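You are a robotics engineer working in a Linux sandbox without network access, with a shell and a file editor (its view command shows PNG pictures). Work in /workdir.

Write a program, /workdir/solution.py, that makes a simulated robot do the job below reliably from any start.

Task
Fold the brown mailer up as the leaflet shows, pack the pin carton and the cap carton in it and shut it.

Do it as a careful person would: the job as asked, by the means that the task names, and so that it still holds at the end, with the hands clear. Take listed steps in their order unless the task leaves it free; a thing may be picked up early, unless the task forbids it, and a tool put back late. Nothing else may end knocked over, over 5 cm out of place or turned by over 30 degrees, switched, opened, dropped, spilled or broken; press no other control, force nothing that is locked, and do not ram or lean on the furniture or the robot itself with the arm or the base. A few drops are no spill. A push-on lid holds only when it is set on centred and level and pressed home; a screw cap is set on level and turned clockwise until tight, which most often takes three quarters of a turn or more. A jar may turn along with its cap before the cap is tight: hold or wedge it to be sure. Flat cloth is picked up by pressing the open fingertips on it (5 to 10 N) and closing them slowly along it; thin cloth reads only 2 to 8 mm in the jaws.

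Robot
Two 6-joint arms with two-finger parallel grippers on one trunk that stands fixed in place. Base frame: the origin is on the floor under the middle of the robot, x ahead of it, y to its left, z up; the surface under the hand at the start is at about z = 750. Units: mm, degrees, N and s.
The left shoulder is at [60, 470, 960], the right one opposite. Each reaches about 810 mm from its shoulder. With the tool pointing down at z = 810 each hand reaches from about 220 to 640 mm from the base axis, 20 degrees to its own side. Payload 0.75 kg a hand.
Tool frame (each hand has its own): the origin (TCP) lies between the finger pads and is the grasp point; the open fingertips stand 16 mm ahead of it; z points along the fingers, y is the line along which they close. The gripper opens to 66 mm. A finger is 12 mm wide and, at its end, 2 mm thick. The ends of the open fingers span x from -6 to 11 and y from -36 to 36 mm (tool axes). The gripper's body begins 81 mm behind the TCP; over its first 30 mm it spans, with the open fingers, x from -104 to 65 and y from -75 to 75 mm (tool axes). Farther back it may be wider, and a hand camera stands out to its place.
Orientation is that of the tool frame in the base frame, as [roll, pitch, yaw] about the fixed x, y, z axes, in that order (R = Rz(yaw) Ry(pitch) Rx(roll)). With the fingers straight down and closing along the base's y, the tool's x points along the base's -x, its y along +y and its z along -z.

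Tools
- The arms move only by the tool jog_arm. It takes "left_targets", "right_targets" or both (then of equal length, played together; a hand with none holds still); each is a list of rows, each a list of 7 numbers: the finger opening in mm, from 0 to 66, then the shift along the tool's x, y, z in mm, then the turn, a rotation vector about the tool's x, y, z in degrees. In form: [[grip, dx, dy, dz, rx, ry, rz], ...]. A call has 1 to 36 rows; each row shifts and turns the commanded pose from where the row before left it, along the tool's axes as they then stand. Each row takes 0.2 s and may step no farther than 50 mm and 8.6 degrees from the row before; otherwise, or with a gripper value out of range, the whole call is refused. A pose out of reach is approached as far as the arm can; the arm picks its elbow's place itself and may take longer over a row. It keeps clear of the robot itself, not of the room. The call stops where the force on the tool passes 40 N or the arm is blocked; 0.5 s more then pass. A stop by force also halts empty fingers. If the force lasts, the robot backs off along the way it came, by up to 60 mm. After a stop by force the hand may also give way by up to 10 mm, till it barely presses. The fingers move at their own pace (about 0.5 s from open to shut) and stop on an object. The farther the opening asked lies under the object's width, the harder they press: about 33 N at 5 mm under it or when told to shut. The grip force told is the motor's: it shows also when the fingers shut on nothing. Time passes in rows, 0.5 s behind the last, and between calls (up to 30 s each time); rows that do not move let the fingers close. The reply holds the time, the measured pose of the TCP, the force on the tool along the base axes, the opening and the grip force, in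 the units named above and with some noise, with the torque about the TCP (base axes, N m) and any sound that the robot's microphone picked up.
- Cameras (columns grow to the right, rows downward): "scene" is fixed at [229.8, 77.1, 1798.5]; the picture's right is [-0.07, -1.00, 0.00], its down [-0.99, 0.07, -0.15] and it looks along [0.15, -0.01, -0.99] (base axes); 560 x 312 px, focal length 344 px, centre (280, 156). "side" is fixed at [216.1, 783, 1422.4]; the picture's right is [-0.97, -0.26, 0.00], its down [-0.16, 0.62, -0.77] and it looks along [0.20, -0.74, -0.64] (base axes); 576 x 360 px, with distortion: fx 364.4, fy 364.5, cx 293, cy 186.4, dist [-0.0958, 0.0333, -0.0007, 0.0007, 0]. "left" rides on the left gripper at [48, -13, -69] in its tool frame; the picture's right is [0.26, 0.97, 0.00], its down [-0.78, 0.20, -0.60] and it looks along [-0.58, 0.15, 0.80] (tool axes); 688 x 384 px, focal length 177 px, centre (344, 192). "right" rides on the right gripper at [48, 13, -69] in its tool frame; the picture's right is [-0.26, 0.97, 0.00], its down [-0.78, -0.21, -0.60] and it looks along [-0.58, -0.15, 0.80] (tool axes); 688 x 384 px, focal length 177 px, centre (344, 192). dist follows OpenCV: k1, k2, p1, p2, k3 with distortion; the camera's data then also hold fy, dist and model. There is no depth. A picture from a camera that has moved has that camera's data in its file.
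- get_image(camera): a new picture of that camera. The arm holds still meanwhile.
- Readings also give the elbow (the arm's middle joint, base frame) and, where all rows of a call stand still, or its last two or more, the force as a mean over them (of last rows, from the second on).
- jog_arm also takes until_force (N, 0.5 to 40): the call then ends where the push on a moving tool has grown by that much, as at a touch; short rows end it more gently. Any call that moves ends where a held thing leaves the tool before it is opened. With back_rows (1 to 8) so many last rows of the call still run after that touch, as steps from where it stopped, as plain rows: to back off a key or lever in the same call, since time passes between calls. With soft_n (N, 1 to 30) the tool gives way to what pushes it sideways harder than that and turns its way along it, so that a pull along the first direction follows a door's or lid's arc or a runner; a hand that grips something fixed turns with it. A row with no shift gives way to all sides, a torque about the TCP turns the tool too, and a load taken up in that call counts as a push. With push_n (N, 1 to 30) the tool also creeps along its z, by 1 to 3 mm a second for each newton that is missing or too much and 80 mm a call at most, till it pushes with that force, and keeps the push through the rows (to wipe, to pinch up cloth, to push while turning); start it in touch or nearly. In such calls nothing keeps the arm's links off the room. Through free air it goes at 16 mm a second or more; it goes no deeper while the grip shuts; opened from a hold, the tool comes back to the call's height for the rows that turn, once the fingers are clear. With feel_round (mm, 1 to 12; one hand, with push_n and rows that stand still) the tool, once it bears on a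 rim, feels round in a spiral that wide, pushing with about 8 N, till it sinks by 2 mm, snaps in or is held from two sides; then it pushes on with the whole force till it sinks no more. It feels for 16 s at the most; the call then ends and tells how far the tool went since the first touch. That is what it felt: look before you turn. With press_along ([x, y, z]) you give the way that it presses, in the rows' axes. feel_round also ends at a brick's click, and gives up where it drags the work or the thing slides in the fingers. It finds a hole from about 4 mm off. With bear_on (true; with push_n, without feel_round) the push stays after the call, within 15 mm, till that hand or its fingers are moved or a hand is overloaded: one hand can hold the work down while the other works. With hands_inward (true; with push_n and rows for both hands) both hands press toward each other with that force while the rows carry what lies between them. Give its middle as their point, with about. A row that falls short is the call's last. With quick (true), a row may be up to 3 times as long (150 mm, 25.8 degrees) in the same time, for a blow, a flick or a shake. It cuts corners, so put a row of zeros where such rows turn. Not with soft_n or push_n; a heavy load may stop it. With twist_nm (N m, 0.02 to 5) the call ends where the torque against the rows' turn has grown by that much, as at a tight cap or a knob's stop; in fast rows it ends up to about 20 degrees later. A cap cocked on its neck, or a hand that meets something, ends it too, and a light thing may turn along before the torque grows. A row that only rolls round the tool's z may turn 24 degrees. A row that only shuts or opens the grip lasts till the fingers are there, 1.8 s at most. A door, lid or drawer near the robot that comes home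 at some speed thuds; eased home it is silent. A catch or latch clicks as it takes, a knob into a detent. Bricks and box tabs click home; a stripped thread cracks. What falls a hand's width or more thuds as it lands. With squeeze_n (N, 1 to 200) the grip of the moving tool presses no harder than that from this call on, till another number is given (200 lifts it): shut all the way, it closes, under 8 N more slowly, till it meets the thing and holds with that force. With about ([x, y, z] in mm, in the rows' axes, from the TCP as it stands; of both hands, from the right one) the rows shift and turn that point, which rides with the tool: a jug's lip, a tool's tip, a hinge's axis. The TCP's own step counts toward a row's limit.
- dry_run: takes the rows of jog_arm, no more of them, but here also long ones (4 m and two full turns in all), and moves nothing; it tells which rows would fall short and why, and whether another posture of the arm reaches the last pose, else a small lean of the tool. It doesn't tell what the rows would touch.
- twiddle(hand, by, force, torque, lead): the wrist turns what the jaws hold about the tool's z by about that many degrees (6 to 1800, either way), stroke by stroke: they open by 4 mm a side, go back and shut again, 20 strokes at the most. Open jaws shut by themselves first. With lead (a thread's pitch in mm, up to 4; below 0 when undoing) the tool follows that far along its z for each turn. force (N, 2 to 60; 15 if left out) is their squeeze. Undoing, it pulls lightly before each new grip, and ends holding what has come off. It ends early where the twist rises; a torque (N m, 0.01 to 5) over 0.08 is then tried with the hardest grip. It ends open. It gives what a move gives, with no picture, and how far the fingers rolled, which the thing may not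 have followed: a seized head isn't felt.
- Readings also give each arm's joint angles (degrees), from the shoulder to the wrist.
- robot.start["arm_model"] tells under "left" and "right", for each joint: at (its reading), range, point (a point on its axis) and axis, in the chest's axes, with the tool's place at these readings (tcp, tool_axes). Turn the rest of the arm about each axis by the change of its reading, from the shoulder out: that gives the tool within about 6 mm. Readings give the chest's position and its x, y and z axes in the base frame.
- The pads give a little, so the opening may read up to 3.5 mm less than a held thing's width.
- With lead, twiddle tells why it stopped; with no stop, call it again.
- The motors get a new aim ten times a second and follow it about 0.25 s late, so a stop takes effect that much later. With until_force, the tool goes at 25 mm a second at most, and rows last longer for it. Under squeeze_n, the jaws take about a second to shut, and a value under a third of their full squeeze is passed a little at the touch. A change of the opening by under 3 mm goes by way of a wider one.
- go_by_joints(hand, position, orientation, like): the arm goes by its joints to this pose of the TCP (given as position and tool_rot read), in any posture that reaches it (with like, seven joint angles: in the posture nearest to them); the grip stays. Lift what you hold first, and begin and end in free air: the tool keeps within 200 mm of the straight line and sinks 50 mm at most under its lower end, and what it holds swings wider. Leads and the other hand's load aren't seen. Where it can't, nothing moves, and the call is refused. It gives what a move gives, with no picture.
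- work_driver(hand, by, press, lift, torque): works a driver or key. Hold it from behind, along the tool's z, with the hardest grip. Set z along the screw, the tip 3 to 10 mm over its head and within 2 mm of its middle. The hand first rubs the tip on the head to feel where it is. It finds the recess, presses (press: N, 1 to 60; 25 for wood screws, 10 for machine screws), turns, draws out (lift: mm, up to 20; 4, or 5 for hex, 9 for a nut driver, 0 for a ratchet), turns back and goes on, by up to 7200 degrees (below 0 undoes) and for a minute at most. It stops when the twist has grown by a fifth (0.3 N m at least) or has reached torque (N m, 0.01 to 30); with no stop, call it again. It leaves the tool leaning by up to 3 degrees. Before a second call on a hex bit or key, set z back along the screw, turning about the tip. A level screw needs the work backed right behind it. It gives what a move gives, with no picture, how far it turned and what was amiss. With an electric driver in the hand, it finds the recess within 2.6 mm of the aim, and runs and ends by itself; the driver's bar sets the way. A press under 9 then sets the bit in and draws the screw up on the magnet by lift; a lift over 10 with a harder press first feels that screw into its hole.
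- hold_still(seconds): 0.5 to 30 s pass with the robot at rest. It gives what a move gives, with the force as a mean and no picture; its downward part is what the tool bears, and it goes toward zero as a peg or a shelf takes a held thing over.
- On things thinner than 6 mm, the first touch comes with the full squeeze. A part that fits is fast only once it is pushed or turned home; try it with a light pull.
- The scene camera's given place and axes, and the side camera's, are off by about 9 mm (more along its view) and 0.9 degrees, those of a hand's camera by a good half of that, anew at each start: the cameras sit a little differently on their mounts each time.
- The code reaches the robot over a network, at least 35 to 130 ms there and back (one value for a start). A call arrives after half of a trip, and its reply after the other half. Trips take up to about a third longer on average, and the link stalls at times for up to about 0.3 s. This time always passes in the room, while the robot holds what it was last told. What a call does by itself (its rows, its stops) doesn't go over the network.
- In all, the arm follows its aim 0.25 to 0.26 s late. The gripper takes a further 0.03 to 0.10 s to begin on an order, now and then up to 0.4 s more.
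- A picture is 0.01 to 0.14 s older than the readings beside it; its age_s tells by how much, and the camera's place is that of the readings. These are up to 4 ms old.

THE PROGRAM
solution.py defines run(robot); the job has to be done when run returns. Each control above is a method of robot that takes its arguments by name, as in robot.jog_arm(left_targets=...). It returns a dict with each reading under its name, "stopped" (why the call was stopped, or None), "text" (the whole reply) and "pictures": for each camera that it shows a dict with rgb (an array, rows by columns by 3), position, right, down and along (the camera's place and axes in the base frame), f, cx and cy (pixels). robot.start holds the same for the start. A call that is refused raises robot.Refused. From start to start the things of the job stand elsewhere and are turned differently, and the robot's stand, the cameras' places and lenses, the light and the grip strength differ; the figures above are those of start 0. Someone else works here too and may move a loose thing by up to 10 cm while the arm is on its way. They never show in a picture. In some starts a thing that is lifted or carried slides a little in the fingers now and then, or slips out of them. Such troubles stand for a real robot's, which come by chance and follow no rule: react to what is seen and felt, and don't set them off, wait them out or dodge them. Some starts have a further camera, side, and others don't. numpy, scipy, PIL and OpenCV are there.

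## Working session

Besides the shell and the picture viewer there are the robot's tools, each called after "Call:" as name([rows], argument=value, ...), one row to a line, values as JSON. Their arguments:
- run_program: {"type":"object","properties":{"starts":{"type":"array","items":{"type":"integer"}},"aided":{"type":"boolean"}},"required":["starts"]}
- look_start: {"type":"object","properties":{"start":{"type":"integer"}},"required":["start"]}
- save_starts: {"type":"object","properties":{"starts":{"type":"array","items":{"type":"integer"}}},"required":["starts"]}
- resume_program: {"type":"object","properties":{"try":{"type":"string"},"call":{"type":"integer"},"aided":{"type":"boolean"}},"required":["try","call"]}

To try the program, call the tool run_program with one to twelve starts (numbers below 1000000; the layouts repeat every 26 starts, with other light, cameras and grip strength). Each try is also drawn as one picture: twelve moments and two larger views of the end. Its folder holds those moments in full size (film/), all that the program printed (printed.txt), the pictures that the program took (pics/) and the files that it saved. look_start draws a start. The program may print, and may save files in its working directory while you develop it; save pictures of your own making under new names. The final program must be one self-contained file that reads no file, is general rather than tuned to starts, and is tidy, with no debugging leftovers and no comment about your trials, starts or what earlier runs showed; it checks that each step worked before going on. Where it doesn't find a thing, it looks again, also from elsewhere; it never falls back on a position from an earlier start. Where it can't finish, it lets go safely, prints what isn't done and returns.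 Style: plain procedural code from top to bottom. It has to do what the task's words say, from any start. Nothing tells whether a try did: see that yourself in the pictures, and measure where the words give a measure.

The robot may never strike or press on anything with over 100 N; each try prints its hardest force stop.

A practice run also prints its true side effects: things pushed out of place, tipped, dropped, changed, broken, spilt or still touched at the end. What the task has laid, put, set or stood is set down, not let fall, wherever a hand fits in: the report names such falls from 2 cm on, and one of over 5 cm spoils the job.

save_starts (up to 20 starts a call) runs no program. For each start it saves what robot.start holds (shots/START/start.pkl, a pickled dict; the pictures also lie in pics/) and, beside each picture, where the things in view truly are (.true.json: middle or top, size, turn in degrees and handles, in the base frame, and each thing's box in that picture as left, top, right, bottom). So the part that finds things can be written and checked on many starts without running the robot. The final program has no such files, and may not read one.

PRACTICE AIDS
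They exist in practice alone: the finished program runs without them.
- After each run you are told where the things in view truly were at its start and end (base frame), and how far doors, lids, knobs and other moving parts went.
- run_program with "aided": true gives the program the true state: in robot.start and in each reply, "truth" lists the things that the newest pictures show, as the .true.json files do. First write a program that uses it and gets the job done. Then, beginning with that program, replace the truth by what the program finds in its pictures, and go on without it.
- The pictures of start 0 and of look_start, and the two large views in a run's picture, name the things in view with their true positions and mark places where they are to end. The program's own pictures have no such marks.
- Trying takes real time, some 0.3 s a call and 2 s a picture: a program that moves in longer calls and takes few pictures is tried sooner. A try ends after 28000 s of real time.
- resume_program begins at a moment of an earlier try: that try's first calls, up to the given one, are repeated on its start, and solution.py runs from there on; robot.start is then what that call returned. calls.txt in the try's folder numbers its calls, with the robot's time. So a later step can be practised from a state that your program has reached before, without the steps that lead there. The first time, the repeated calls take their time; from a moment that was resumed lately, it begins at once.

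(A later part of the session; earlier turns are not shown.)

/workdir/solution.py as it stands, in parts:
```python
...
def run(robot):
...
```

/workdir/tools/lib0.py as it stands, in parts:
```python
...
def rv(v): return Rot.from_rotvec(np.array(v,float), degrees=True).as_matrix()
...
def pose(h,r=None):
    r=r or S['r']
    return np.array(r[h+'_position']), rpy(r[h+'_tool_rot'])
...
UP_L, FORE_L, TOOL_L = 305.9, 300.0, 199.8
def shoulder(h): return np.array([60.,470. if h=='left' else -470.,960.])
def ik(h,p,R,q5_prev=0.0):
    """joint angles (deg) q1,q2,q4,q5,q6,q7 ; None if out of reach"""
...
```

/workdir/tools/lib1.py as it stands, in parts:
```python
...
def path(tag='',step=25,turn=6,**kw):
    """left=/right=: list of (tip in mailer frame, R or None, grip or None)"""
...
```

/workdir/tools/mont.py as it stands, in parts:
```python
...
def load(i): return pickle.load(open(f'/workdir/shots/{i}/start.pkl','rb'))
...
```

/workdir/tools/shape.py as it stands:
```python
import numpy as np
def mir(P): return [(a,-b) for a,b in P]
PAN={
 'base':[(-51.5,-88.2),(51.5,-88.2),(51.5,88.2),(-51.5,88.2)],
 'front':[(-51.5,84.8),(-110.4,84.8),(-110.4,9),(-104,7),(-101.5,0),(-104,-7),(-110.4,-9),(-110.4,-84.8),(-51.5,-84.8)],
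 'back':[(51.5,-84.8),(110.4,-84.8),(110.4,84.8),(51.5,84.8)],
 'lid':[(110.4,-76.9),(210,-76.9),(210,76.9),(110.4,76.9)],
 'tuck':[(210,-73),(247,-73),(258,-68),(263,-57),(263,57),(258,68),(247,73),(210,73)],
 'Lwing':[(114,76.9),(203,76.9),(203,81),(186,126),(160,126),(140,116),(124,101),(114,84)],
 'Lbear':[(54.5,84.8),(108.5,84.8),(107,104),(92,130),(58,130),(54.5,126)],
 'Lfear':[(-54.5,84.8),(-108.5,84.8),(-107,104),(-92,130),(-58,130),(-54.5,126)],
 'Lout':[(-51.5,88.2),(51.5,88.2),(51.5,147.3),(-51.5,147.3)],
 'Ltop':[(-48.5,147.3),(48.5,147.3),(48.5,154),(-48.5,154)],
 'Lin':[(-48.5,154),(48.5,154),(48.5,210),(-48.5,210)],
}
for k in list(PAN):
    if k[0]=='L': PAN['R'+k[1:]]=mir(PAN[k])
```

Call:
run_program(starts=[5,23], aided=true)

```text
start 5: the program ran to its end; ended at 101 s after 86 calls; force stops 0; side effects: none; picture: runs/016_start5/film.png
truly, at the start (base frame, mm): brown mailer middle [347.0, 13.0, 751.0], turned -97.0 degrees; pin carton middle [307.0, 330.0, 758.0], turned -135.0 degrees; brown mailer inside top [351.0, 13.0, 753.0], turned -97.0 degrees; cap carton middle [402.0, -326.0, 759.0], turned 80.0 degrees; brown mailer right inner wall middle [324.0, -168.0, 751.0], turned to -0.0 degrees (shut 90.0, open 0.0); brown mailer right wall top middle [328.0, -136.0, 751.0], turned to -0.0 degrees (shut 90.0, open 0.0); brown mailer left outer wall middle [363.0, 130.0, 751.0], turned to -0.0 degrees (shut 90.0, open 0.0); brown mailer right back ear middle [412.0, -103.0, 751.0], turned to 0.0 degrees (shut 90.0, open 0.0); brown mailer left front ear middle [282.0, 130.0, 751.0], turned to -0.0 degrees (shut 90.0, open 0.0); brown mailer right outer wall middle [332.0, -104.0, 751.0], turned to -0.0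 degrees (shut 90.0, open 0.0); brown mailer left wall top middle [367.0, 163.0, 751.0], turned to -0.0 degrees (shut 90.0, open 0.0); brown mailer left inner wall middle [371.0, 195.0, 751.0], turned to -0.0 degrees (shut 90.0, open 0.0); brown mailer left back ear middle [440.0, 110.0, 751.0], turned to 0.0 degrees (shut 90.0, open 0.0); brown mailer right lid wing middle [494.0, -105.0, 751.0], turned to 0.0 degrees (shut 90.0, open 0.0); brown mailer front wall middle [267.0, 24.0, 751.0], turned to 0.0 degrees (shut 90.0, open 0.0); brown mailer right front ear middle [255.0, -83.0, 751.0], turned to -0.0 degrees (shut 90.0, open 0.0)
truly, at the end (base frame, mm): brown mailer middle [347.0, 13.0, 751.0], turned -97.0 degrees; pin carton middle [307.0, 330.0, 758.0], turned -135.0 degrees; brown mailer inside top [351.0, 13.0, 753.0], turned -97.0 degrees; cap carton middle [402.0, -326.0, 759.0], turned 80.0 degrees; brown mailer front wall middle [267.0, 24.0, 751.0], turned to 0.0 degrees (shut 90.0, open 0.0); brown mailer left front ear middle [282.0, 130.0, 751.0], turned to -0.0 degrees (shut 90.0, open 0.0); brown mailer right front ear middle [255.0, -83.0, 751.0], turned to -0.0 degrees (shut 90.0, open 0.0); brown mailer left outer wall middle [363.0, 130.0, 751.0], turned to -0.0 degrees (shut 90.0, open 0.0); brown mailer right outer wall middle [332.0, -104.0, 751.0], turned to -0.0 degrees (shut 90.0, open 0.0); brown mailer back wall middle [428.0, 3.0, 751.0], turned to -0.0 degrees (shut 90.0, open 0.0); brown mailer left wall top middle [367.0, 163.0, 751.0], turned to -0.0 degrees (shut 90.0, open 0.0); brown mailer right wall top middle [328.0, -136.0, 751.0], turned to -0.0 degrees (shut 90.0, open 0.0); brown mailer left back ear middle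 [440.0, 110.0, 751.0], turned to 0.0 degrees (shut 90.0, open 0.0); brown mailer right back ear middle [412.0, -103.0, 751.0], turned to 0.0 degrees (shut 90.0, open 0.0); brown mailer left inner wall middle [371.0, 195.0, 751.0], turned to -0.0 degrees (shut 90.0, open 0.0); brown mailer right inner wall middle [324.0, -168.0, 751.0], turned to -0.0 degrees (shut 90.0, open 0.0)
truly, parts that move: brown mailer right inner wall turns from 90 (shut) to 0 (open) degrees: -0 at the start, -0 to -0 on the way, -0 at the end; brown mailer right wall top turns from 90 (shut) to 0 (open) degrees: -0 at the start, -0 to -0 on the way, -0 at the end; brown mailer left outer wall turns from 90 (shut) to 0 (open) degrees: -0 at the start, -0 to -0 on the way, -0 at the end; brown mailer right back ear turns from 90 (shut) to 0 (open) degrees: 0 at the start, 0 to 0 on the way, 0 at the end; brown mailer left front ear turns from 90 (shut) to 0 (open) degrees: -0 at the start, -0 to -0 on the way, -0 at the end; brown mailer right outer wall turns from 90 (shut) to 0 (open) degrees: -0 at the start, -0 to -0 on the way, -0 at the end; brown mailer left wall top turns from 90 (shut) to 0 (open) degrees: -0 at the start, -0 to -0 on the way, -0 at the end; brown mailer left inner wall turns from 90 (shut) to 0 (open) degrees: -0 at the start, -0 to -0 on the way, -0 at the end
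refused right 0 0 0 it found no way there; nothing moved
refused right 90 15 135 it found no way there; nothing moved
refused left 0 0 0 it found no way there; nothing moved

start 23: the program ran to its end; ended at 92 s after 84 calls; force stops 0; side effects: none; picture: runs/016_start23/film.png
truly, at the start (base frame, mm): brown mailer middle [371.0, 30.0, 751.0], turned -86.0 degrees; pin carton middle [373.0, 336.0, 758.0], turned -93.0 degrees; brown mailer inside top [375.0, 30.0, 753.0], turned -86.0 degrees; cap carton middle [301.0, -339.0, 759.0], turned -10.0 degrees; brown mailer right inner wall middle [383.0, -152.0, 751.0], turned to -0.0 degrees (shut 90.0, open 0.0); brown mailer right wall top middle [381.0, -121.0, 751.0], turned to -0.0 degrees (shut 90.0, open 0.0); brown mailer right front ear middle [299.0, -83.0, 751.0], turned to -0.0 degrees (shut 90.0, open 0.0); brown mailer right outer wall middle [379.0, -88.0, 751.0], turned to -0.0 degrees (shut 90.0, open 0.0); brown mailer left front ear middle [284.0, 132.0, 751.0], turned to -0.0 degrees (shut 90.0, open 0.0); brown mailer left outer wall middle [362.0, 148.0, 751.0], turned to -0.0 degrees (shut 90.0, open 0.0); brown mailer left wall top middle [360.0, 180.0, 751.0], turned to -0.0 degrees (shut 90.0, open 0.0); brown mailer right back ear middle [457.0, -72.0, 751.0], turned to 0.0 degrees (shut 90.0, open 0.0); brown mailer left inner wall middle [358.0, 212.0, 751.0], turned to -0.0 degrees (shut 90.0, open 0.0); brown mailer front wall middle [290.0, 24.0, 751.0], turned to 0.0 degrees (shut 90.0, open 0.0); brown mailer left back ear middle [443.0, 143.0, 751.0], turned to 0.0 degrees (shut 90.0, open 0.0); brown mailer back wall middle [452.0, 35.0, 751.0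], turned to -0.0 degrees (shut 90.0, open 0.0)
truly, at the end (base frame, mm): brown mailer middle [371.0, 30.0, 751.0], turned -86.0 degrees; pin carton middle [373.0, 336.0, 758.0], turned -93.0 degrees; brown mailer inside top [375.0, 30.0, 753.0], turned -86.0 degrees; cap carton middle [301.0, -339.0, 759.0], turned -10.0 degrees; brown mailer front wall middle [290.0, 24.0, 751.0], turned to 0.0 degrees (shut 90.0, open 0.0); brown mailer left front ear middle [284.0, 132.0, 751.0], turned to -0.0 degrees (shut 90.0, open 0.0); brown mailer right front ear middle [299.0, -83.0, 751.0], turned to -0.0 degrees (shut 90.0, open 0.0); brown mailer left outer wall middle [362.0, 148.0, 751.0], turned to -0.0 degrees (shut 90.0, open 0.0); brown mailer right outer wall middle [379.0, -88.0, 751.0], turned to -0.0 degrees (shut 90.0, open 0.0); brown mailer back wall middle [452.0, 35.0, 751.0], turned to -0.0 degrees (shut 90.0, open 0.0); brown mailer left wall top middle [360.0, 180.0, 751.0], turned to -0.0 degrees (shut 90.0, open 0.0); brown mailer right wall top middle [381.0, -121.0, 751.0], turned to -0.0 degrees (shut 90.0, open 0.0); brown mailer left back ear middle [443.0, 143.0, 751.0], turned to 0.0 degrees (shut 90.0, open 0.0); brown mailer right back ear middle [457.0, -72.0, 751.0], turned to 0.0 degrees (shut 90.0, open 0.0); brown mailer left inner wall middle [358.0, 212.0, 751.0], turned to -0.0 degrees (shut 90.0, open 0.0); brown mailer right inner wall middle [383.0, -152.0, 751.0], turned to -0.0 degrees (shut 90.0, open 0.0)
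truly, parts that move: brown mailer right inner wall turns from 90 (shut) to 0 (open) degrees: -0 at the start, -0 to -0 on the way, -0 at the end; brown mailer right wall top turns from 90 (shut) to 0 (open) degrees: -0 at the start, -0 to -0 on the way, -0 at the end; brown mailer right front ear turns from 90 (shut) to 0 (open) degrees: -0 at the start, -0 to -0 on the way, -0 at the end; brown mailer right outer wall turns from 90 (shut) to 0 (open) degrees: -0 at the start, -0 to -0 on the way, -0 at the end; brown mailer left front ear turns from 90 (shut) to 0 (open) degrees: -0 at the start, -0 to -0 on the way, -0 at the end; brown mailer left outer wall turns from 90 (shut) to 0 (open) degrees: -0 at the start, -0 to -0 on the way, -0 at the end; brown mailer left wall top turns from 90 (shut) to 0 (open) degrees: -0 at the start, -0 to -0 on the way, -0 at the end; brown mailer right back ear turns from 90 (shut) to 0 (open) degrees: 0 at the start, 0 to 0 on the way, 0 at the end
refused right 0 0 0 it found no way there; nothing moved
refused right 90 15 135 it found no way there; nothing moved
refused right 0 25 180 it found no way there; nothing moved
refused left 0 0 0 it found no way there; nothing moved
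```

```bash
cd /workdir; python3 - <<'E'
import pickle,cv2,numpy as np
M,am,D=pickle.load(open('runs/016_start5/cal.pkl','rb'))
ims=[d[4]['rgb'][:,:,::-1] for d in D if d[0]=='right'][:12]
A=np.vstack([np.hstack([cv2.resize(x,None,fx=.55,fy=.55,interpolation=cv2.INTER_AREA) for x in ims[i:i+3]]) for i in range(0,12,3)])
cv2.imwrite('view/a.png',A)
print({k:v for k,v in D[0][4].items() if k!='rgb'})
E
```

```text
{'position': array([242.3,  35.2, 944.5]), 'right': array([ 0.3631,  0.9312, -0.0296]), 'down': array([ 0.7549, -0.2754,  0.5953]), 'along': array([ 0.5462, -0.2384, -0.803 ]), 'f': 177.0, 'cx': 344.0, 'cy': 192.0, 'age_s': 0.012}
```

View /workdir/view/a.png

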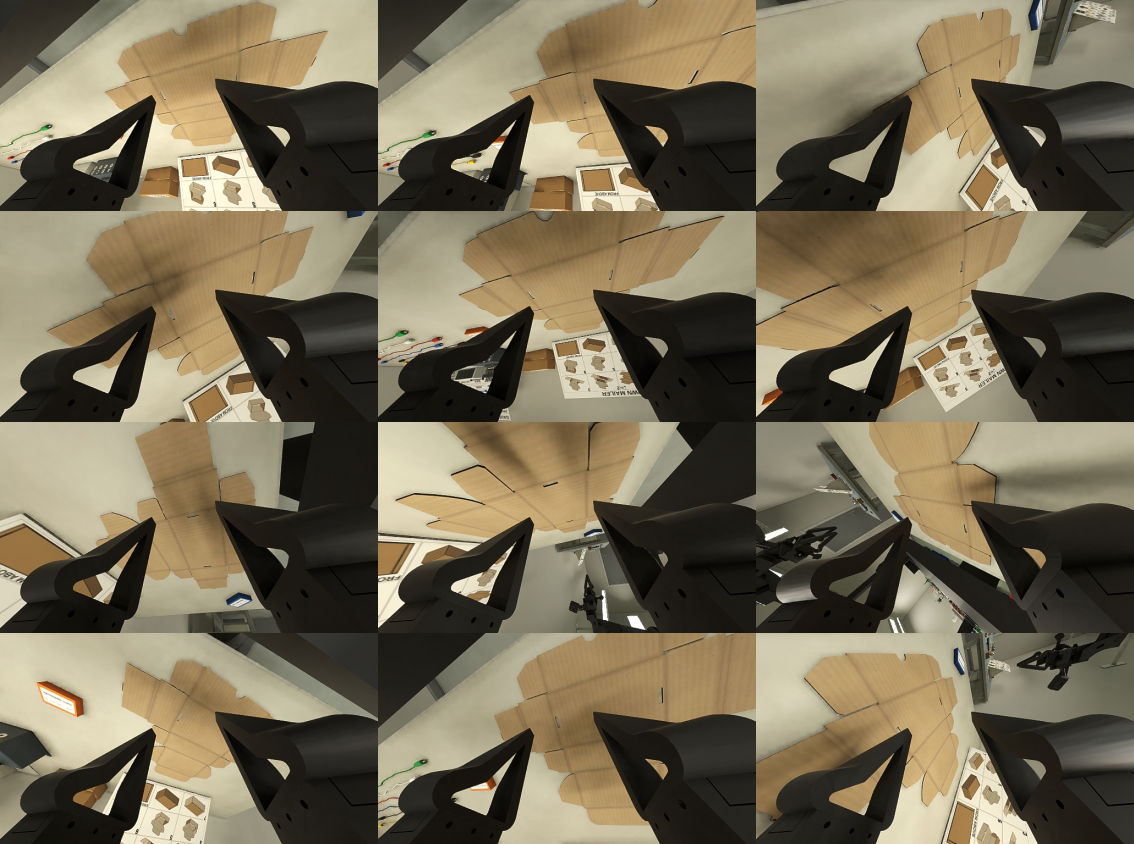

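```bash
cd /workdir; python3 - <<'E'
import pickle,cv2,numpy as np
ims=[]
for i,c in [(0,'left'),(3,'left'),(7,'right'),(9,'left'),(12,'left'),(18,'right'),(20,'left'),(22,'right'),(25,'left')]:
    p=pickle.load(open(f'shots/{i}/start.pkl','rb'))['pictures'][c]
    f=cv2.GaussianBlur(p['rgb'].astype(np.float32),(0,0),0.8)+6
    s=np.log(f[...,0]/f[...,2]); 
    v=f.max(2)
    h,_=np.histogram(s[v>60],np.arange(-0.3,1.2,0.075))
    print(i,c,(h*100/h.sum()).round().astype(int))
    a=cv2.applyColorMap(np.clip((s+0.2)*210,0,255).astype(np.uint8),cv2.COLORMAP_JET); a[v<45]=0
    ims.append(cv2.resize(a,None,fx=.5,fy=.5,interpolation=cv2.INTER_AREA))
cv2.imwrite('view/a.png',np.vstack([np.hstack(ims[i:i+3]) for i in (0,3,6)]))
E
```

```text
0 left [ 0  1  0 25 51  3  1  1  2 15  0  0  0  0  0  0  0  0  0]
3 left [ 0  0 36 39  2  1  1 14  3  1  0  1  0  0  0  0  0  0  0]
7 right [ 0  0  0  1 14 59  2  2  1 16  1  1  1  1  0  0  0  0  0]
9 left [ 0  0  0  1  0 21 46  6  1  1  1 20  1  1  0  0  0  0  0]
12 left [ 0  0  2  2 18 51  3  2  1  2 17  1  1  0  0  0  0  0  0]
18 right [ 0  0  0  1  9 63  4  2  1 10  7  0  1  0  1  0  0  0  0]
20 left [ 0  0  3  5 32 42  1  1  1  4  8  0  0  0  0  0  0  0  0]
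22 right [ 0  0  0  0  2 14 58  4  2  1 15  0  0  0  0  1  0  0  0]
25 left [ 0  0  0  1  7 22 38  1  2  1 10 17  1  1  0  0  0  0  0]
```

View /workdir/view/a.png

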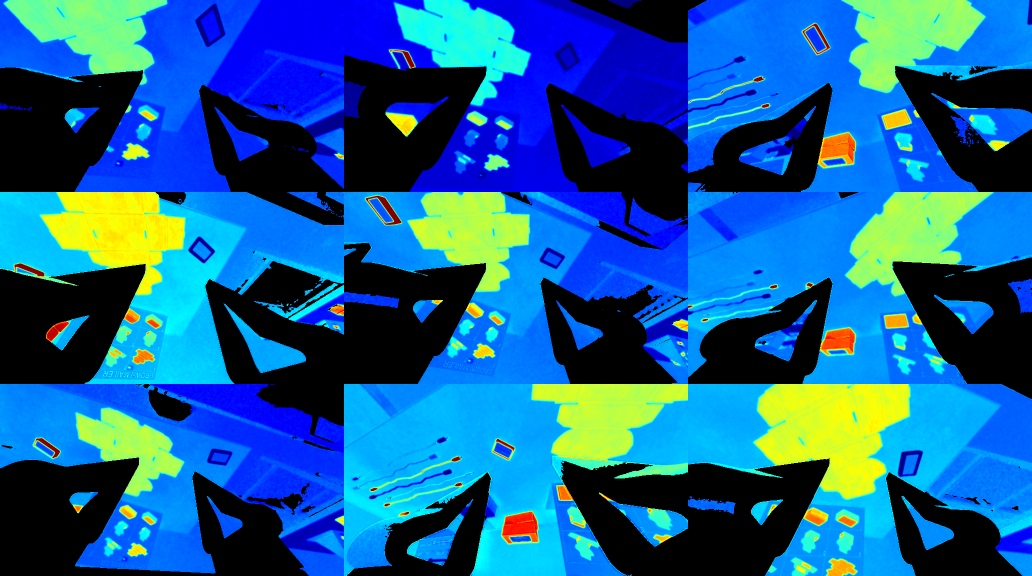

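```bash
cd /workdir; cat > tools/vis.py <<'E'
import sys; sys.path.insert(0,'/workdir/tools')
from lib0 import *
from shape import PAN
from scipy.ndimage import map_coordinates
TH=2.6
HINGE={'front':('base',0,-51.5),'back':('base',0,51.5),'lid':('back',0,110.4),'tuck':('lid',0,210.)}
for s,k in((1,'L'),(-1,'R')):
    HINGE.update({k+'wing':('lid',1,s*76.9),k+'bear':('back',1,s*84.8),k+'fear':('front',1,s*84.8),k+'out':('base',1,s*88.2),k+'top':(k+'out',1,s*147.3),k+'in':(k+'top',1,s*154.)})
def frames(ang):
    F={'base':(np.eye(3),np.zeros(3))}
    for n,(par,ax,at) in HINGE.items():
        c,s=np.cos(np.radians(ang.get(n,0))),np.sin(np.radians(ang.get(n,0)))*np.sign(at)
        R=np.eye(3); R[ax,ax]=R[2,2]=c; R[2,ax]=s; R[ax,2]=-s
        o=np.array([0,0,TH/2]); o[ax]=at
        Rp,tp=F[par]; F[n]=(Rp@R,tp+Rp@(o-R@o))
    return F
def samples(step=5):
    out={}
    for n,poly in PAN.items():
        P=np.array(poly,float); A=[];T=[]
        for p,q in zip(P,np.roll(P,-1,0)):
            L=np.linalg.norm(q-p); k=max(1,int(L/step))
            for f in (np.arange(k)+.5)/k:
                for z in(0,TH): A.append([*(p+f*(q-p)),z]); T.append([*((q-p)/L),0])
        out[n]=(np.array(A),np.array(T))
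    return out
SAMP=samples()
def model_points(ang,d=0):
    F=frames(ang)
    return np.vstack([(SAMP[n][0]+d*SAMP[n][1])@F[n][0].T+F[n][1] for n in PAN])
def project(cam,P):
    R,p,f,cx,cy=cam; q=(P-p)@R
    return np.stack([cx+f*q[:,0]/np.maximum(q[:,2],8),cy+f*q[:,1]/np.maximum(q[:,2],8)],1),q[:,2]
def cam_of(p): return (np.stack([p['right'],p['down'],p['along']],1),np.array(p['position']),p['f'],p['cx']-.5,p['cy']-.5)
def silhouette(cam,ang,shape):
    F=frames(ang); m=np.zeros(shape,np.uint8)
    for n,poly in PAN.items():
        P=np.array(poly,float); P=np.vstack([np.linspace(p,q,6,endpoint=False) for p,q in zip(P,np.roll(P,-1,0))])
        for z in(0,TH/2,TH):
            uv,_=project(cam,np.c_[P,np.full(len(P),z)]@F[n][0].T+F[n][1]); cv2.fillPoly(m,[np.round(np.clip(uv,-4000,4000)*8).astype(np.int32)],1,shift=3)
    return m
def cardness(rgb):
    f=cv2.GaussianBlur(rgb.astype(np.float32),(0,0),0.7)+6
    s=np.log(f[...,0]/f[...,2]); v=f.max(2)
    h,e=np.histogram(s[v>80],np.arange(-0.4,1.2,0.02)); h=np.convolve(h,[1,2,3,2,1],'same')
    k=np.argmax(np.sqrt(h[:-18]*h[18:])*(h[:-18]+1)**.1); c=(s-e[k]-.01)/0.36
    return c,v
def matches(cam,ang,c,ok,R):
    uv,z=project(cam,model_points(ang)); t=project(cam,model_points(ang,1.))[0]-uv
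    n=np.stack([t[:,1],-t[:,0]],1)/(np.linalg.norm(t,axis=1,keepdims=True)+1e-9)
    m=silhouette(cam,ang,c.shape).astype(np.float32)
    at=lambda im,q,o=1:map_coordinates(im,[q[...,1],q[...,0]],order=o,cval=0)
    a,b=at(m,uv+1.6*n),at(m,uv-1.6*n); n*=np.where(a>b,-1,1)[:,None]
    i=np.nonzero((np.abs(a-b)>.6)&(z>20)&(at(m,uv+5*n)<.3)&(at(m,uv-4*n)>.7))[0]
    k=np.arange(-R-3,R+4); q=uv[i,None]+k[None,:,None]*n[i,None]; C=at(c,q); V=at(ok,q)>.9
    j=np.arange(3,len(k)-4)
    hit=(C[:,j]>=.5)&(C[:,j+1]<.5)&(C[:,j-2]>.65)&(C[:,j-2]<1.6)&(C[:,j+3]<.4)&V[:,j-2]&V[:,j+3]&V[:,j]&V[:,j+1]
    off=k[j]+(C[:,j]-.5)/np.maximum(C[:,j]-C[:,j+1],1e-6)
    best=np.argmin(np.where(hit,np.abs(off),1e9),1); r=np.arange(len(i)); g=hit[r,best]
    return i[g],n[i[g]],uv[i[g]]+off[r,best][g,None]*n[i[g]],int(V[:,R+3].sum())
def fit(views,x0,sig,state,ranges=(40,30,20,14,10,7,5,4,3,3)):
    """state(x)->(list of cameras in the mailer frame, angles)"""
    x=np.array(x0,float); sig=np.array(sig,float)
    for R in ranges:
        cams,ang=state(x); Ms=[matches(cam,ang,c,ok,R) for cam,(c,ok) in zip(cams,views)]
        def res(x):
            cams,ang=state(x); P=model_points(ang)
            return np.concatenate([((project(cam,P[i])[0]-q)*n).sum(1) for cam,(i,n,q,_) in zip(cams,Ms)])
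        r=res(x); J=np.stack([(res(x+np.eye(len(x))[k]*sig[k]*.01)-r)*100 for k in range(len(x))],1)
        d=np.zeros(len(x)); sc=max(1,R/4)
        for it in range(4):
            w=1/(1+((r+J@d)/sc)**2)/(3*sc)**2
            H=J.T@(J*w[:,None])+np.eye(len(x)); d=-np.linalg.solve(H,J.T@(w*r)+(x-x0)/sig)
        x=x+d*sig
    e=r+J@d
    return x,dict(n=len(e),of=sum(m[3] for m in Ms),rms=float(np.sqrt(np.mean(e**2))) if len(e) else 9,sd=np.sqrt(np.diag(np.linalg.inv(H)))*sig,Ms=Ms,e=e)
def view_of(p):
    c,v=cardness(p['rgb']); return c,(v>50).astype(np.float32)
def draw(p,cam,ang,col=(0,255,0),im=None):
    im=p['rgb'][:,:,::-1].copy() if im is None else im; F=frames(ang)
    for n,poly in PAN.items():
        P=np.array(poly,float); P=np.vstack([np.linspace(p,q,6,endpoint=False) for p,q in zip(P,np.roll(P,-1,0))])
        uv,z=project(cam,np.c_[P,np.full(len(P),TH)]@F[n][0].T+F[n][1]); cv2.polylines(im,[np.round(np.clip(uv,-4000,4000)*8).astype(np.int32)],True,col,1,cv2.LINE_AA,3)
    return im
E
cat > tools/cal1.py <<'E'
from vis import *
import time
for run in('016_start5','016_start23'):
    M,am,D=pickle.load(open(f'/workdir/runs/{run}/cal.pkl','rb')); out=[]; ims=[]
    for h,pc,Rc,r,p in D:
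        R,o,f,cx,cy=cam_of(p); R=M['Z'].T@R; o=M['Z'].T@(o-M['c']); t0=time.time()
        st=lambda x:([(rv(x[3:])@R,o+x[:3],f,cx,cy)],{})
        x,info=fit([view_of(p)],np.zeros(6),[12,12,12,4,4,4],st)
        if run[-1]=='5': print(h,x.round(1),info['n'],info['of'],round(info['rms'],2),info['sd'].round(1),round(time.time()-t0,2))
        c=st(x)[0][0]; out.append((h,r,p,M['Z']@c[0],M['c']+M['Z']@c[1],info)); ims.append(draw(p,c,{}))
    pickle.dump(out,open(f'/workdir/runs/{run}/true.pkl','wb'))
cv2.imwrite('/workdir/view/a.png',np.vstack([np.hstack([ims[0],ims[6]]),np.hstack([ims[9],ims[14]])]))
E
cd tools; python3 cal1.py
```

```text
right [-7.   9.5 -6.5 -0.8 -4.9 -1.4] 314 329 0.89 [0.8 2.  0.9 0.3 0.2 0.1] 0.09
right [-3.5 14.   0.1 -1.3 -3.5 -1.1] 192 206 0.76 [1.6 2.2 3.2 0.7 0.6 0.4] 0.08
right [-12.    6.3   6.5  -1.7   1.2   1.6] 293 313 0.82 [0.7 0.7 1.  0.2 0.2 0.2] 0.08
right [-8.4  9.8 -0.1 -1.7 -2.2 -0.3] 208 227 1.03 [0.6 1.  0.8 0.2 0.2 0.2] 0.08
right [-6.6 13.8 -3.3  0.3 -4.5 -0.9] 247 263 0.85 [0.7 2.1 0.8 0.3 0.2 0.2] 0.08
right [-11.3   9.6   0.2   0.8  -2.3   0.2] 190 202 0.71 [0.9 2.8 1.1 0.4 0.2 0.3] 0.08
right [-9.   5.8  2.1 -1.2 -3.5 -0.8] 289 302 0.95 [1.1 0.8 1.  0.2 0.3 0.1] 0.08
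right [-13.2  -0.6  -1.   -1.5  -0.3   0.5] 203 256 0.76 [1.1 1.3 0.9 0.2 0.2 0.3] 0.08
right [-9.   2.4 -6.  -2.4  1.8  1.9] 216 229 0.66 [0.9 0.8 1.6 0.3 0.3 0.2] 0.08
right [-9.3 12.  -2.5 -1.4 -4.3 -1.2] 325 342 0.78 [1.4 2.1 1.8 0.4 0.4 0.2] 0.08
right [-5.1 14.1 -5.6 -3.7 -4.  -1.6] 194 217 0.87 [1.1 1.7 0.7 0.4 0.2 0.1] 0.08
right [-13.2   5.2   4.8  -2.9   2.1   2.2] 363 382 0.86 [0.8 0.7 1.  0.2 0.2 0.1] 0.08
right [-6.8 10.1 -6.5 -0.9 -4.8 -1.5] 306 321 0.88 [0.8 2.1 0.9 0.3 0.2 0.1] 0.08
left [-8.9  0.6  0.2 -1.4 -0.1 -1.1] 327 335 0.87 [0.8 2.1 0.9 0.3 0.2 0.2] 0.08
left [-7.5 -4.6  3.3 -1.   0.3 -0.3] 221 246 0.87 [0.8 1.6 1.6 0.3 0.3 0.2] 0.08
left [-5.2 -3.7  1.8 -1.1 -1.8  0.7] 239 284 0.88 [0.8 0.7 1.  0.2 0.2 0.2] 0.08
left [-6.2 -4.6  1.9 -1.  -0.9 -0. ] 229 256 0.95 [0.6 1.  0.7 0.2 0.2 0.2] 0.08
left [-6.4 -3.6 -0.7 -0.1  0.2 -0.4] 268 292 0.88 [0.6 1.8 0.9 0.2 0.2 0.2] 0.08
left [-3.  -4.7 -0.7 -0.  -0.7  0.4] 205 214 0.73 [1.1 2.1 0.9 0.3 0.3 0.3] 0.08
left [-2.5  1.6  0.6 -1.6  0.9 -0.5] 300 337 0.99 [1.2 0.9 1.  0.2 0.3 0.1] 0.08
left [-1.8  0.7 -2.7 -2.  -1.   0. ] 232 265 0.7 [1.1 1.1 0.8 0.2 0.2 0.2] 0.08
left [ 5.9 -1.7  3.7 -0.9 -1.  -0.1] 221 256 0.69 [0.8 0.7 1.1 0.2 0.2 0.2] 0.08
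left [-7.1  0.8  1.8 -1.1  1.  -1.6] 199 227 0.75 [1.5 1.7 1.2 0.3 0.4 0.2] 0.08
left [-5.6 -1.1  3.1 -1.3  0.7 -0.7] 311 325 0.78 [1.6 2.1 1.8 0.4 0.4 0.2] 0.08
left [-9.3 -0.7  4.6 -2.  -0.2 -1. ] 275 309 1.16 [0.9 1.3 0.5 0.2 0.2 0.1] 0.08
left [-4.3 -3.5  2.4 -1.  -2.1  1.5] 296 350 0.79 [0.8 0.7 1.1 0.2 0.2 0.1] 0.08
left [-8.8  0.2  0.1 -1.4 -0.1 -1.1] 318 332 0.86 [0.8 2.1 0.9 0.3 0.2 0.2] 0.08
```

View /workdir/view/a.png

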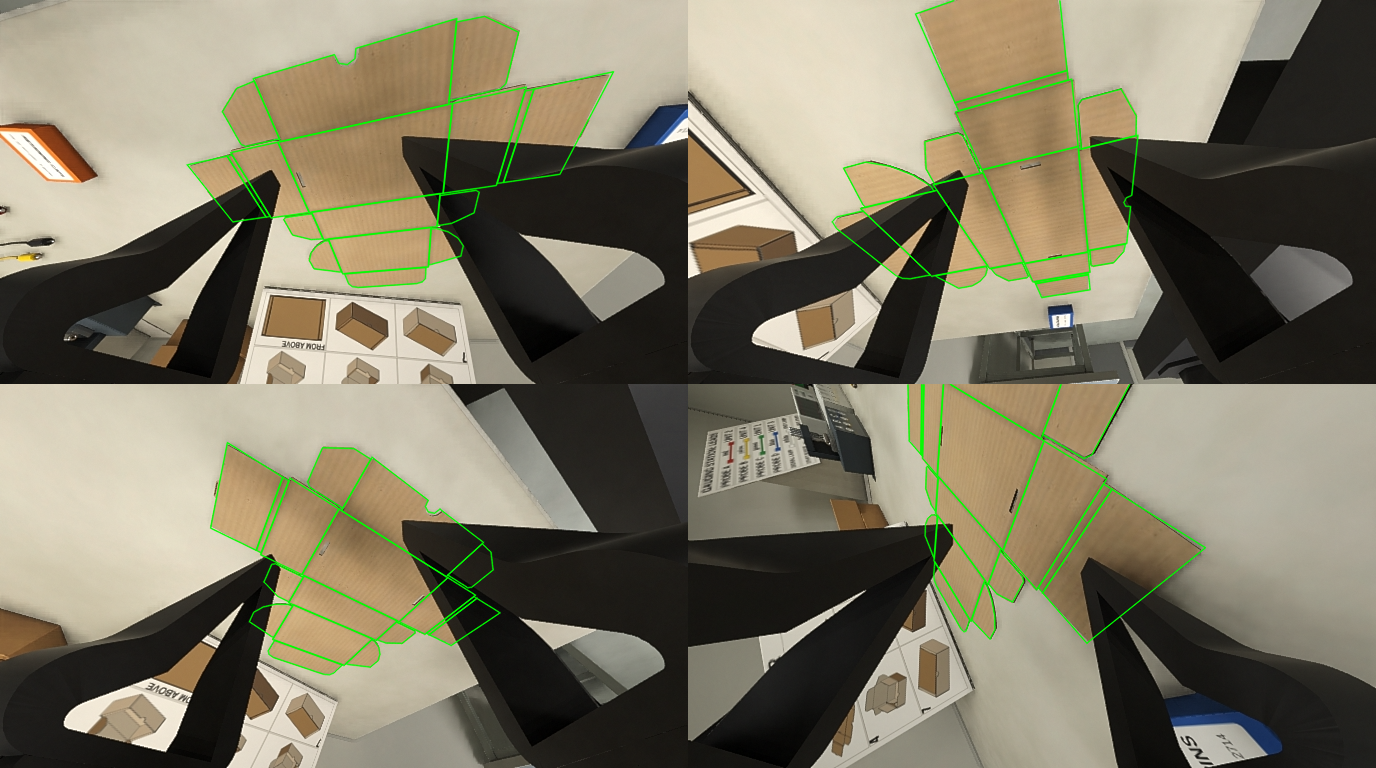

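```bash
cd /workdir; cat > tools/cal2.py <<'E'
from vis import *
from scipy.optimize import least_squares
np.set_printoptions(suppress=True,linewidth=160)
def axes(h,p,R,q6):
    s=shoulder(h); w=p-TOOL_L*R[:,2]; d=w-s; D=np.linalg.norm(d); az=np.arctan2(d[1],d[0])
    e1=np.arcsin(d[2]/D)+np.arccos(np.clip((UP_L**2+D*D-FORE_L**2)/(2*UP_L*D),-1,1))
    e=s+UP_L*np.array([np.cos(e1)*np.cos(az),np.cos(e1)*np.sin(az),np.sin(e1)]); n=np.array([-np.sin(az),np.cos(az),0])
    f=(w-e)/FORE_L; k=np.cross(f,R[:,2]); k*=np.sign(q6)/np.linalg.norm(k)
    return [s,s,e,w,w,w],[np.array([0,0,1.]),n,n,f,k,R[:,2]]
def grav(pts,ax,p,R):
    s,e,w=pts[0],pts[2],pts[3]
    ms=[(0.8,(s+e)/2,2),(0.75,(w+e)/2,3),(0.8,p-115*R[:,2]-10*R[:,0],6)]
    return np.array([sum(m*9.81*np.cross(c-pts[j],[0,0,-1])@ax[j]/1000 for m,c,upto in ms if j<upto) for j in range(6)])
for run in('016_start5','016_start23'):
  T=pickle.load(open(f'/workdir/runs/{run}/true.pkl','rb'))
  for h in('right','left'):
    D=[]
    for hh,r,p,Rt,ot,info in T:
        if hh!=h: continue
        P,R=pose(h,r); Rc,oc,*_=cam_of(p); pts,ax=axes(h,P,R,r[h+'_joint angles'][5])
        D.append((P,R,Rc,oc,Rt,ot,pts,ax,grav(pts,ax,P,R),r[h+'_joint angles']))
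    def res(x,mode):
        o=[]
        for P,R,Rc,oc,Rt,ot,pts,ax,g,q in D:
            dq=x[:6]+x[12:18]*g*(mode&1)+x[18:24]*np.tanh(g/0.05)*(mode>>1)
            w=sum(a*d for a,d in zip(ax,dq)); tip=P+16*R[:,2]
            dt=sum(np.cross(a,tip-pt)*np.radians(d) for a,pt,d in zip(ax,pts,dq))
            Rm=rv(w)@Rc@rv(x[9:12]); om=tip+dt+rv(w)@(oc-tip+R@x[6:9])
            tt=ot+Rt@Rm.T@(tip+dt-om)
            o.append(np.r_[tt-tip-dt,Rot.from_matrix(Rt@Rm.T).as_rotvec(degrees=True)*2.5])
        return np.array(o)
    for mode in(0,1,2,3):
        x=least_squares(lambda x:np.r_[res(x,mode).ravel(),x/np.r_[[3]*6,[5]*3,[1]*3,[2]*12]],np.zeros(24)).x; e=res(x,mode)
        print(run,h,mode,'rms',np.sqrt((e**2).mean(0)).round(1),'off',x[:6].round(1),'mount',x[6:12].round(1),'k',x[12:18].round(1) if mode&1 else '','b',x[18:].round(1) if mode>1 else '')
E
cd tools; python3 cal2.py
```

```text
016_start5 right 0 rms [0.5 1.4 1.6 1.2 0.8 0.6] off [ 1.4  0.7 -0.6 -3.6 -0.5  3.3] mount [ 1.6  6.6 -3.5 -0.9 -0.5  0.3] k  b 
016_start5 right 1 rms [0.6 1.4 1.4 1.1 0.7 0.6] off [ 1.5  0.4 -1.1 -3.8 -0.6  3.5] mount [ 1.6  6.5 -4.2 -0.8 -0.5  0.3] k [-0.   0.1  0.2 -0.7  0.6  0.1] b 
016_start5 right 2 rms [0.5 1.4 1.6 1.1 0.8 0.6] off [ 1.5  0.5 -0.4 -3.6 -0.5  3.4] mount [ 1.5  6.6 -3.4 -0.9 -0.5  0.2] k  b [-0.   0.2 -0.2 -0.1  0.1 -0.1]
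016_start5 right 3 rms [0.6 1.3 1.4 1.1 0.7 0.6] off [ 1.5  0.3 -0.8 -3.8 -0.6  3.5] mount [ 1.4  6.5 -4.2 -0.8 -0.5  0.4] k [ 0.   0.1  0.2 -1.1 -0.1 -0. ] b [ 0.   0.1 -0.3  0.1  0.2  0.1]
016_start5 left 0 rms [0.8 1.8 1.  0.7 0.8 0.6] off [-0.  -0.4  0.  -1.4  0.2  1. ] mount [ 4.8 -0.8  2.6 -0.7 -0.5  0.1] k  b 
016_start5 left 1 rms [0.6 1.7 1.  0.8 0.7 0.5] off [ 0.  -1.2  1.  -1.5  0.3  1.1] mount [ 4.8 -0.8  3.4 -0.8 -0.4  0.1] k [-0.   0.1 -0.3  0.6  0.1 -0.6] b 
016_start5 left 2 rms [0.8 1.7 1.  0.8 0.8 0.7] off [ 0.  -0.2 -0.  -1.4  0.2  1. ] mount [ 4.9 -0.8  2.5 -0.7 -0.5  0.2] k  b [ 0.  -0.1 -0.   0.  -0.1 -0.1]
016_start5 left 3 rms [0.6 1.6 0.9 0.8 0.7 0.6] off [ 0.1 -0.8  0.6 -1.5  0.3  1.1] mount [ 4.9 -0.8  3.4 -0.7 -0.4  0.1] k [ 0.   0.1 -0.3  1.1  1.  -0.1] b [-0.  -0.4  0.3 -0.1 -0.2 -0.1]
016_start23 right 0 rms [0.8 1.  1.6 0.9 0.8 0.7] off [-0.9  0.6 -0.6  1.5  1.5 -2.4] mount [-5.8  2.   3.7 -0.3 -0.2 -0.4] k  b 
016_start23 right 1 rms [1.  0.8 1.1 0.8 0.8 0.8] off [-0.8 -0.5 -1.   1.3  1.4 -2.1] mount [-5.4  1.6  2.7 -0.1 -0.1 -0.4] k [ 0.   0.2  0.1 -1.1  0.1  0.7] b 
016_start23 right 2 rms [0.9 0.9 1.5 1.  0.8 0.7] off [-0.9  0.4 -0.4  1.6  1.5 -2.4] mount [-5.5  2.   3.4 -0.3 -0.3 -0.4] k  b [-0.   0.2 -0.2 -0.1 -0.1  0. ]
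016_start23 right 3 rms [0.9 0.8 1.1 0.8 0.8 0.7] off [-0.8 -0.3 -0.9  1.2  1.4 -2.1] mount [-5.3  1.6  2.7 -0.1 -0.1 -0.4] k [ 0.   0.1  0.2 -1.4  0.8  0. ] b [ 0.  -0.1 -0.4  0.1 -0.2  0.3]
016_start23 left 0 rms [1.4 2.6 1.1 0.8 1.  0.7] off [ 1.9 -0.4  0.4 -6.9 -0.5 -1.8] mount [-2.4  7.7  5.   0.1 -0.6  0.4] k  b 
016_start23 left 1 rms [1.3 2.4 0.8 0.9 1.  0.7] off [ 2.  -1.3  0.7 -6.9 -0.5 -1.9] mount [-2.2  8.   5.1  0.  -0.6  0.6] k [ 0.   0.1 -0.1  0.6 -0.6 -0.7] b 
016_start23 left 2 rms [1.2 2.3 1.1 1.  1.2 0.7] off [ 2.  -0.2  0.3 -7.  -0.5 -2. ] mount [-2.   7.9  4.8  0.  -0.7  0.7] k  b [ 0.  -0.1  0.1  0.1 -0.3 -0.2]
016_start23 left 3 rms [1.1 2.2 0.8 1.1 1.2 0.7] off [ 2.  -0.9  0.4 -6.9 -0.5 -1.8] mount [-1.9  7.8  5.4  0.1 -0.5  0.5] k [-0.   0.1 -0.   0.6  1.4 -0. ] b [-0.  -0.4  0.2 -0.  -0.5 -0.2]
```

```bash
cd /workdir; cat > tools/cal3.py <<'E'
from vis import *
np.set_printoptions(suppress=True,linewidth=160,precision=2)
for run in('016_start5','016_start23'):
    M,am,D=pickle.load(open(f'/workdir/runs/{run}/cal.pkl','rb')); prev=None
    for h,pc,Rc,r,p in D[:13]:
        q5=r[h+'_joint angles'][4]*(1 if h=='right' else -1)
        q=ik(h,*pose(h,r),q5); qc=ik(h,pc,Rc,q5)
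        if prev is not None: print(h[0],q.round(),'err',q-qc,'dir',np.sign(q-prev).astype(int))
        prev=q
L=pickle.load(open('/workdir/runs/015_start5/log.pkl','rb')); prev=None
for n,cmd,r in L:
    h='right'; q5=r[h+'_joint angles'][4]; q=ik(h,*pose(h,r),q5); qc=ik(h,*cmd[h],q5)
    if prev is not None and 12<n<30: print(n,'err',q-qc,'dq',q-prev,r['right_ft_force'])
    prev=q
E
cd tools; python3 cal3.py
```

```text
r [61. 29. 93.  0. 59. 68.] err [ 0.17  1.98 -0.2   0.08  0.19  0.32] dir [-1 -1  1  1 -1 -1]
r [ 40.  19. 134. -76. -29. 130.] err [ 0.34  1.3  -0.1  -0.17  0.49 -0.05] dir [-1 -1  1 -1 -1  1]
r [ 54.  27. 105.  25.  29.  42.] err [-0.22  0.35  1.01 -0.02  0.01 -0.12] dir [ 1  1 -1  1  1 -1]
r [ 72.  41.  70. -21.  69.  86.] err [-0.12  0.52  1.06  0.32 -0.15 -0.47] dir [ 1  1 -1 -1  1  1]
r [ 69.  30.  97. -36.  30. 103.] err [ 0.27  1.9   0.11 -0.1   0.17  0.02] dir [-1 -1  1 -1 -1  1]
r [ 54.  29.  90.  -0.  64. -29.] err [ 0.26  1.79  0.72 -0.23  0.13  0.59] dir [-1 -1 -1  1  1 -1]
r [  44.   22.  118.   71.   26. -101.] err [ 0.09  1.6   0.02 -0.18  0.24  0.22] dir [-1 -1  1  1 -1 -1]
r [  32.   30.  106. -110.  -35.  -18.] err [ 0.29  0.44  0.94 -0.    0.42 -0.26] dir [-1  1 -1 -1 -1  1]
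r [62. 27. 83.  0. 72. 24.] err [-0.2   1.64  1.18  0.14 -0.26 -0.37] dir [ 1 -1 -1  1  1  1]
r [48. 52. 51. 20. 93. 54.] err [ 0.05  0.75  0.69 -0.2   0.07 -0.2 ] dir [-1  1 -1  1  1  1]
r [ 36.  25. 129. 121.  53. -65.] err [ 0.04  1.49 -0.02 -0.07 -0.09  0.16] dir [-1 -1  1  1 -1 -1]
r [64. 43. 59.  0. 80. 71.] err [-0.23  0.58  0.92  0.09  0.12 -0.36] dir [ 1  1 -1 -1  1  1]
r [57. 34. 86.  0. 63. 53.] err [ 0.33  2.02 -0.05  0.01  0.18  0.4 ] dir [-1 -1  1 -1 -1 -1]
r [ 33.  28. 118.  77.  40. -35.] err [ 0.38  1.62  0.1   0.15 -0.08 -0.01] dir [-1 -1  1  1 -1 -1]
r [49. 33. 94. 28. 40. 26.] err [-0.37  0.5   0.87  0.14  0.22 -0.3 ] dir [ 1  1 -1 -1  1  1]
r [ 69.  41.  70. -20.  64.  73.] err [-0.26  0.5   0.97  0.33  0.01 -0.32] dir [ 1  1 -1 -1  1  1]
r [ 64.  32.  93. -20.  25.  75.] err [ 0.33  2.   -0.03  0.42  0.51 -0.12] dir [-1 -1  1  1 -1  1]
r [ 51.  35.  77.  -0.  69. -44.] err [ 0.28  0.7   0.52 -0.04  0.12  0.2 ] dir [-1  1 -1  1  1 -1]
r [ 39.  30. 103.  57.  39. -98.] err [ 0.37  1.83  0.05 -0.48 -0.02  0.63] dir [-1 -1  1  1 -1 -1]
r [  31.   42.   83. -124.  -49.   -9.] err [ 0.27  0.49  0.96  0.08  0.03 -0.28] dir [-1  1 -1 -1 -1  1]
r [58. 32. 75. -0. 75.  9.] err [-0.37  1.77  1.17 -0.03 -0.61 -0.17] dir [ 1 -1 -1  1  1  1]
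r [ 31.  32. 111.  99.  58. -50.] err [ 0.26  0.49  0.09 -0.15 -0.2   0.17] dir [-1  1  1  1 -1 -1]
r [62. 47. 51.  0. 83. 58.] err [-0.35  0.43  1.21  0.27 -0.18 -0.6 ] dir [ 1  1 -1 -1  1  1]
l [-60.  36.  71.  -0.  74. -64.] err [-0.03  0.54  0.93 -0.01  0.1   0.38] dir [-1 -1  1 -1 -1 -1]
13 err [-0.15  0.3   0.96 -0.32  0.08  0.53] dq [ 0.42  4.61 -0.05  2.81 -4.1  -2.69] [-2.0, -2.2, 0.8]
14 err [-0.14  0.44  0.8  -0.21  0.02  0.54] dq [ 0.01  1.52 -0.02  1.33 -1.35 -1.45] [-1.1, -1.4, 1.1]
15 err [-0.11  0.29  1.12 -0.09 -0.16 -0.02] dq [ 0.18  1.02 -1.33 -0.32  0.18  0.08] [-3.1, -2.8, 1.3]
16 err [-0.11  0.05  0.98 -0.38  0.2   0.25] dq [ 0.    0.07 -0.12 -0.02  0.08 -0.06] [-5.2, -5.8, 6.6]
17 err [-0.1   0.61  0.9  -0.13 -0.12  0.04] dq [ 0.    0.03 -0.12 -0.21  0.16  0.34] [-2.8, -1.5, 0.4]
18 err [-0.2   0.48  0.94  0.   -0.05 -0.14] dq [ 0.13  0.12 -0.45 -0.12  0.19  0.31] [-2.8, -2.5, 1.3]
19 err [-0.16  0.44  0.96 -0.07 -0.13 -0.08] dq [ 0.26  0.31 -0.47 -0.25 -0.05  0.45] [-3.3, -2.7, 0.2]
20 err [-0.22  0.43  0.89 -0.11 -0.04 -0.07] dq [ 0.17  0.24 -0.57 -0.3   0.21  0.49] [-2.2, -2.2, 0.9]
21 err [-0.35  0.34  0.97 -0.25  0.07 -0.07] dq [ 0.09  0.26 -0.42 -0.32  0.15  0.4 ] [-2.9, -4.3, 2.4]
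22 err [-0.58  0.3   1.12 -0.02  0.16 -0.23] dq [-0.01  0.22 -0.36 -0.03  0.22  0.32] [-4.4, -5.4, 4.5]
23 err [-0.65  0.35  1.16 -0.01 -0.01 -0.28] dq [ 0.14  0.19 -0.49 -0.35  0.08  0.55] [-3.7, -4.7, 1.0]
24 err [-0.79  0.38  1.08 -0.32 -0.08 -0.13] dq [ 0.08  0.29 -0.6  -0.57  0.07  0.64] [-3.4, -5.2, 2.4]
25 err [-1.05  0.36  1.12 -0.26 -0.03 -0.33] dq [-0.05  0.24 -0.49 -0.19  0.19  0.28] [-2.0, -5.4, 2.4]
26 err [-1.18  0.42  0.97 -0.58 -0.06  0.08] dq [ 0.08  0.33 -0.67 -0.58  0.11  0.88] [-2.6, -7.2, 2.8]
27 err [-1.38  0.47  0.88 -0.55  0.05 -0.12] dq [ 0.02  0.32 -0.63 -0.22  0.26  0.28] [-1.6, -6.2, 3.6]
28 err [-1.58  0.39  1.01 -0.47  0.05 -0.29] dq [ 0.    0.19 -0.4  -0.18  0.15  0.3 ] [-3.7, -7.5, 2.5]
29 err [-1.67  0.35  1.09 -0.51 -0.07 -0.3 ] dq [ 0.12  0.23 -0.47 -0.29  0.04  0.47] [-2.0, -7.1, 3.7]
```

```bash
cd /workdir; cat > tools/cal4.py <<'E'
exec(open('cal2.py').read().split("for run in")[0])
np.set_printoptions(precision=2)
D=[]
for run in('016_start5','016_start23'):
    M,am,DD=pickle.load(open(f'/workdir/runs/{run}/cal.pkl','rb'))
    D+=[(h,pc,Rc,r) for h,pc,Rc,r,p in DD]
n0=len(D)
for n,cmd,r in pickle.load(open('/workdir/runs/015_start5/log.pkl','rb'))[3:]:
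    D+=[(h,*cmd[h],r) for h in('left','right')]
E=[];T=[];G=[]
for h,pc,Rc,r in D:
    q5=r[h+'_joint angles'][4]*(1 if h=='right' else -1); P,R=pose(h,r)
    q=ik(h,P,R,q5); qc=ik(h,pc,Rc,q5); pts,ax=axes(h,P,R,q[4])
    E.append(q-qc); T.append([np.cross(P-pt,r[h+'_ft_force'])@a/1000+a@r[h+'_torque'] for pt,a in zip(pts,ax)]); G.append(grav(pts,ax,P,R))
E,T,G=map(np.array,(E,T,G))
for j in range(6):
    A=np.c_[T[:,j],np.ones(len(T)),G[:,j]]; c=np.linalg.lstsq(A,E[:,j],rcond=1e-6)[0]
    print(j,'deg/Nm,const,grav',c,'res',np.std(A@c-E[:,j]).round(2),'Trange',T[:,j].min().round(2),T[:,j].max().round(2),'G',G[:,j].min().round(1),G[:,j].max().round(1))
E
cd tools; python3 cal4.py
```

```text
0 deg/Nm,const,grav [ 0.78 -0.06  0.  ] res 0.28 Trange -2.22 1.12 G 0.0 0.0
1 deg/Nm,const,grav [ 0.4   2.11 -0.18] res 0.5 Trange -3.38 2.08 G 4.9 8.9
2 deg/Nm,const,grav [0.37 0.41 0.03] res 0.2 Trange -1.62 2.26 G 1.8 3.4
3 deg/Nm,const,grav [0.68 0.09 1.14] res 0.21 Trange -0.83 0.26 G -0.4 0.4
4 deg/Nm,const,grav [ 0.04  0.   -0.06] res 0.19 Trange -0.98 1.64 G -0.6 0.3
5 deg/Nm,const,grav [ 3.29 -0.05  4.56] res 0.25 Trange -0.14 0.07 G -0.1 0.1
```

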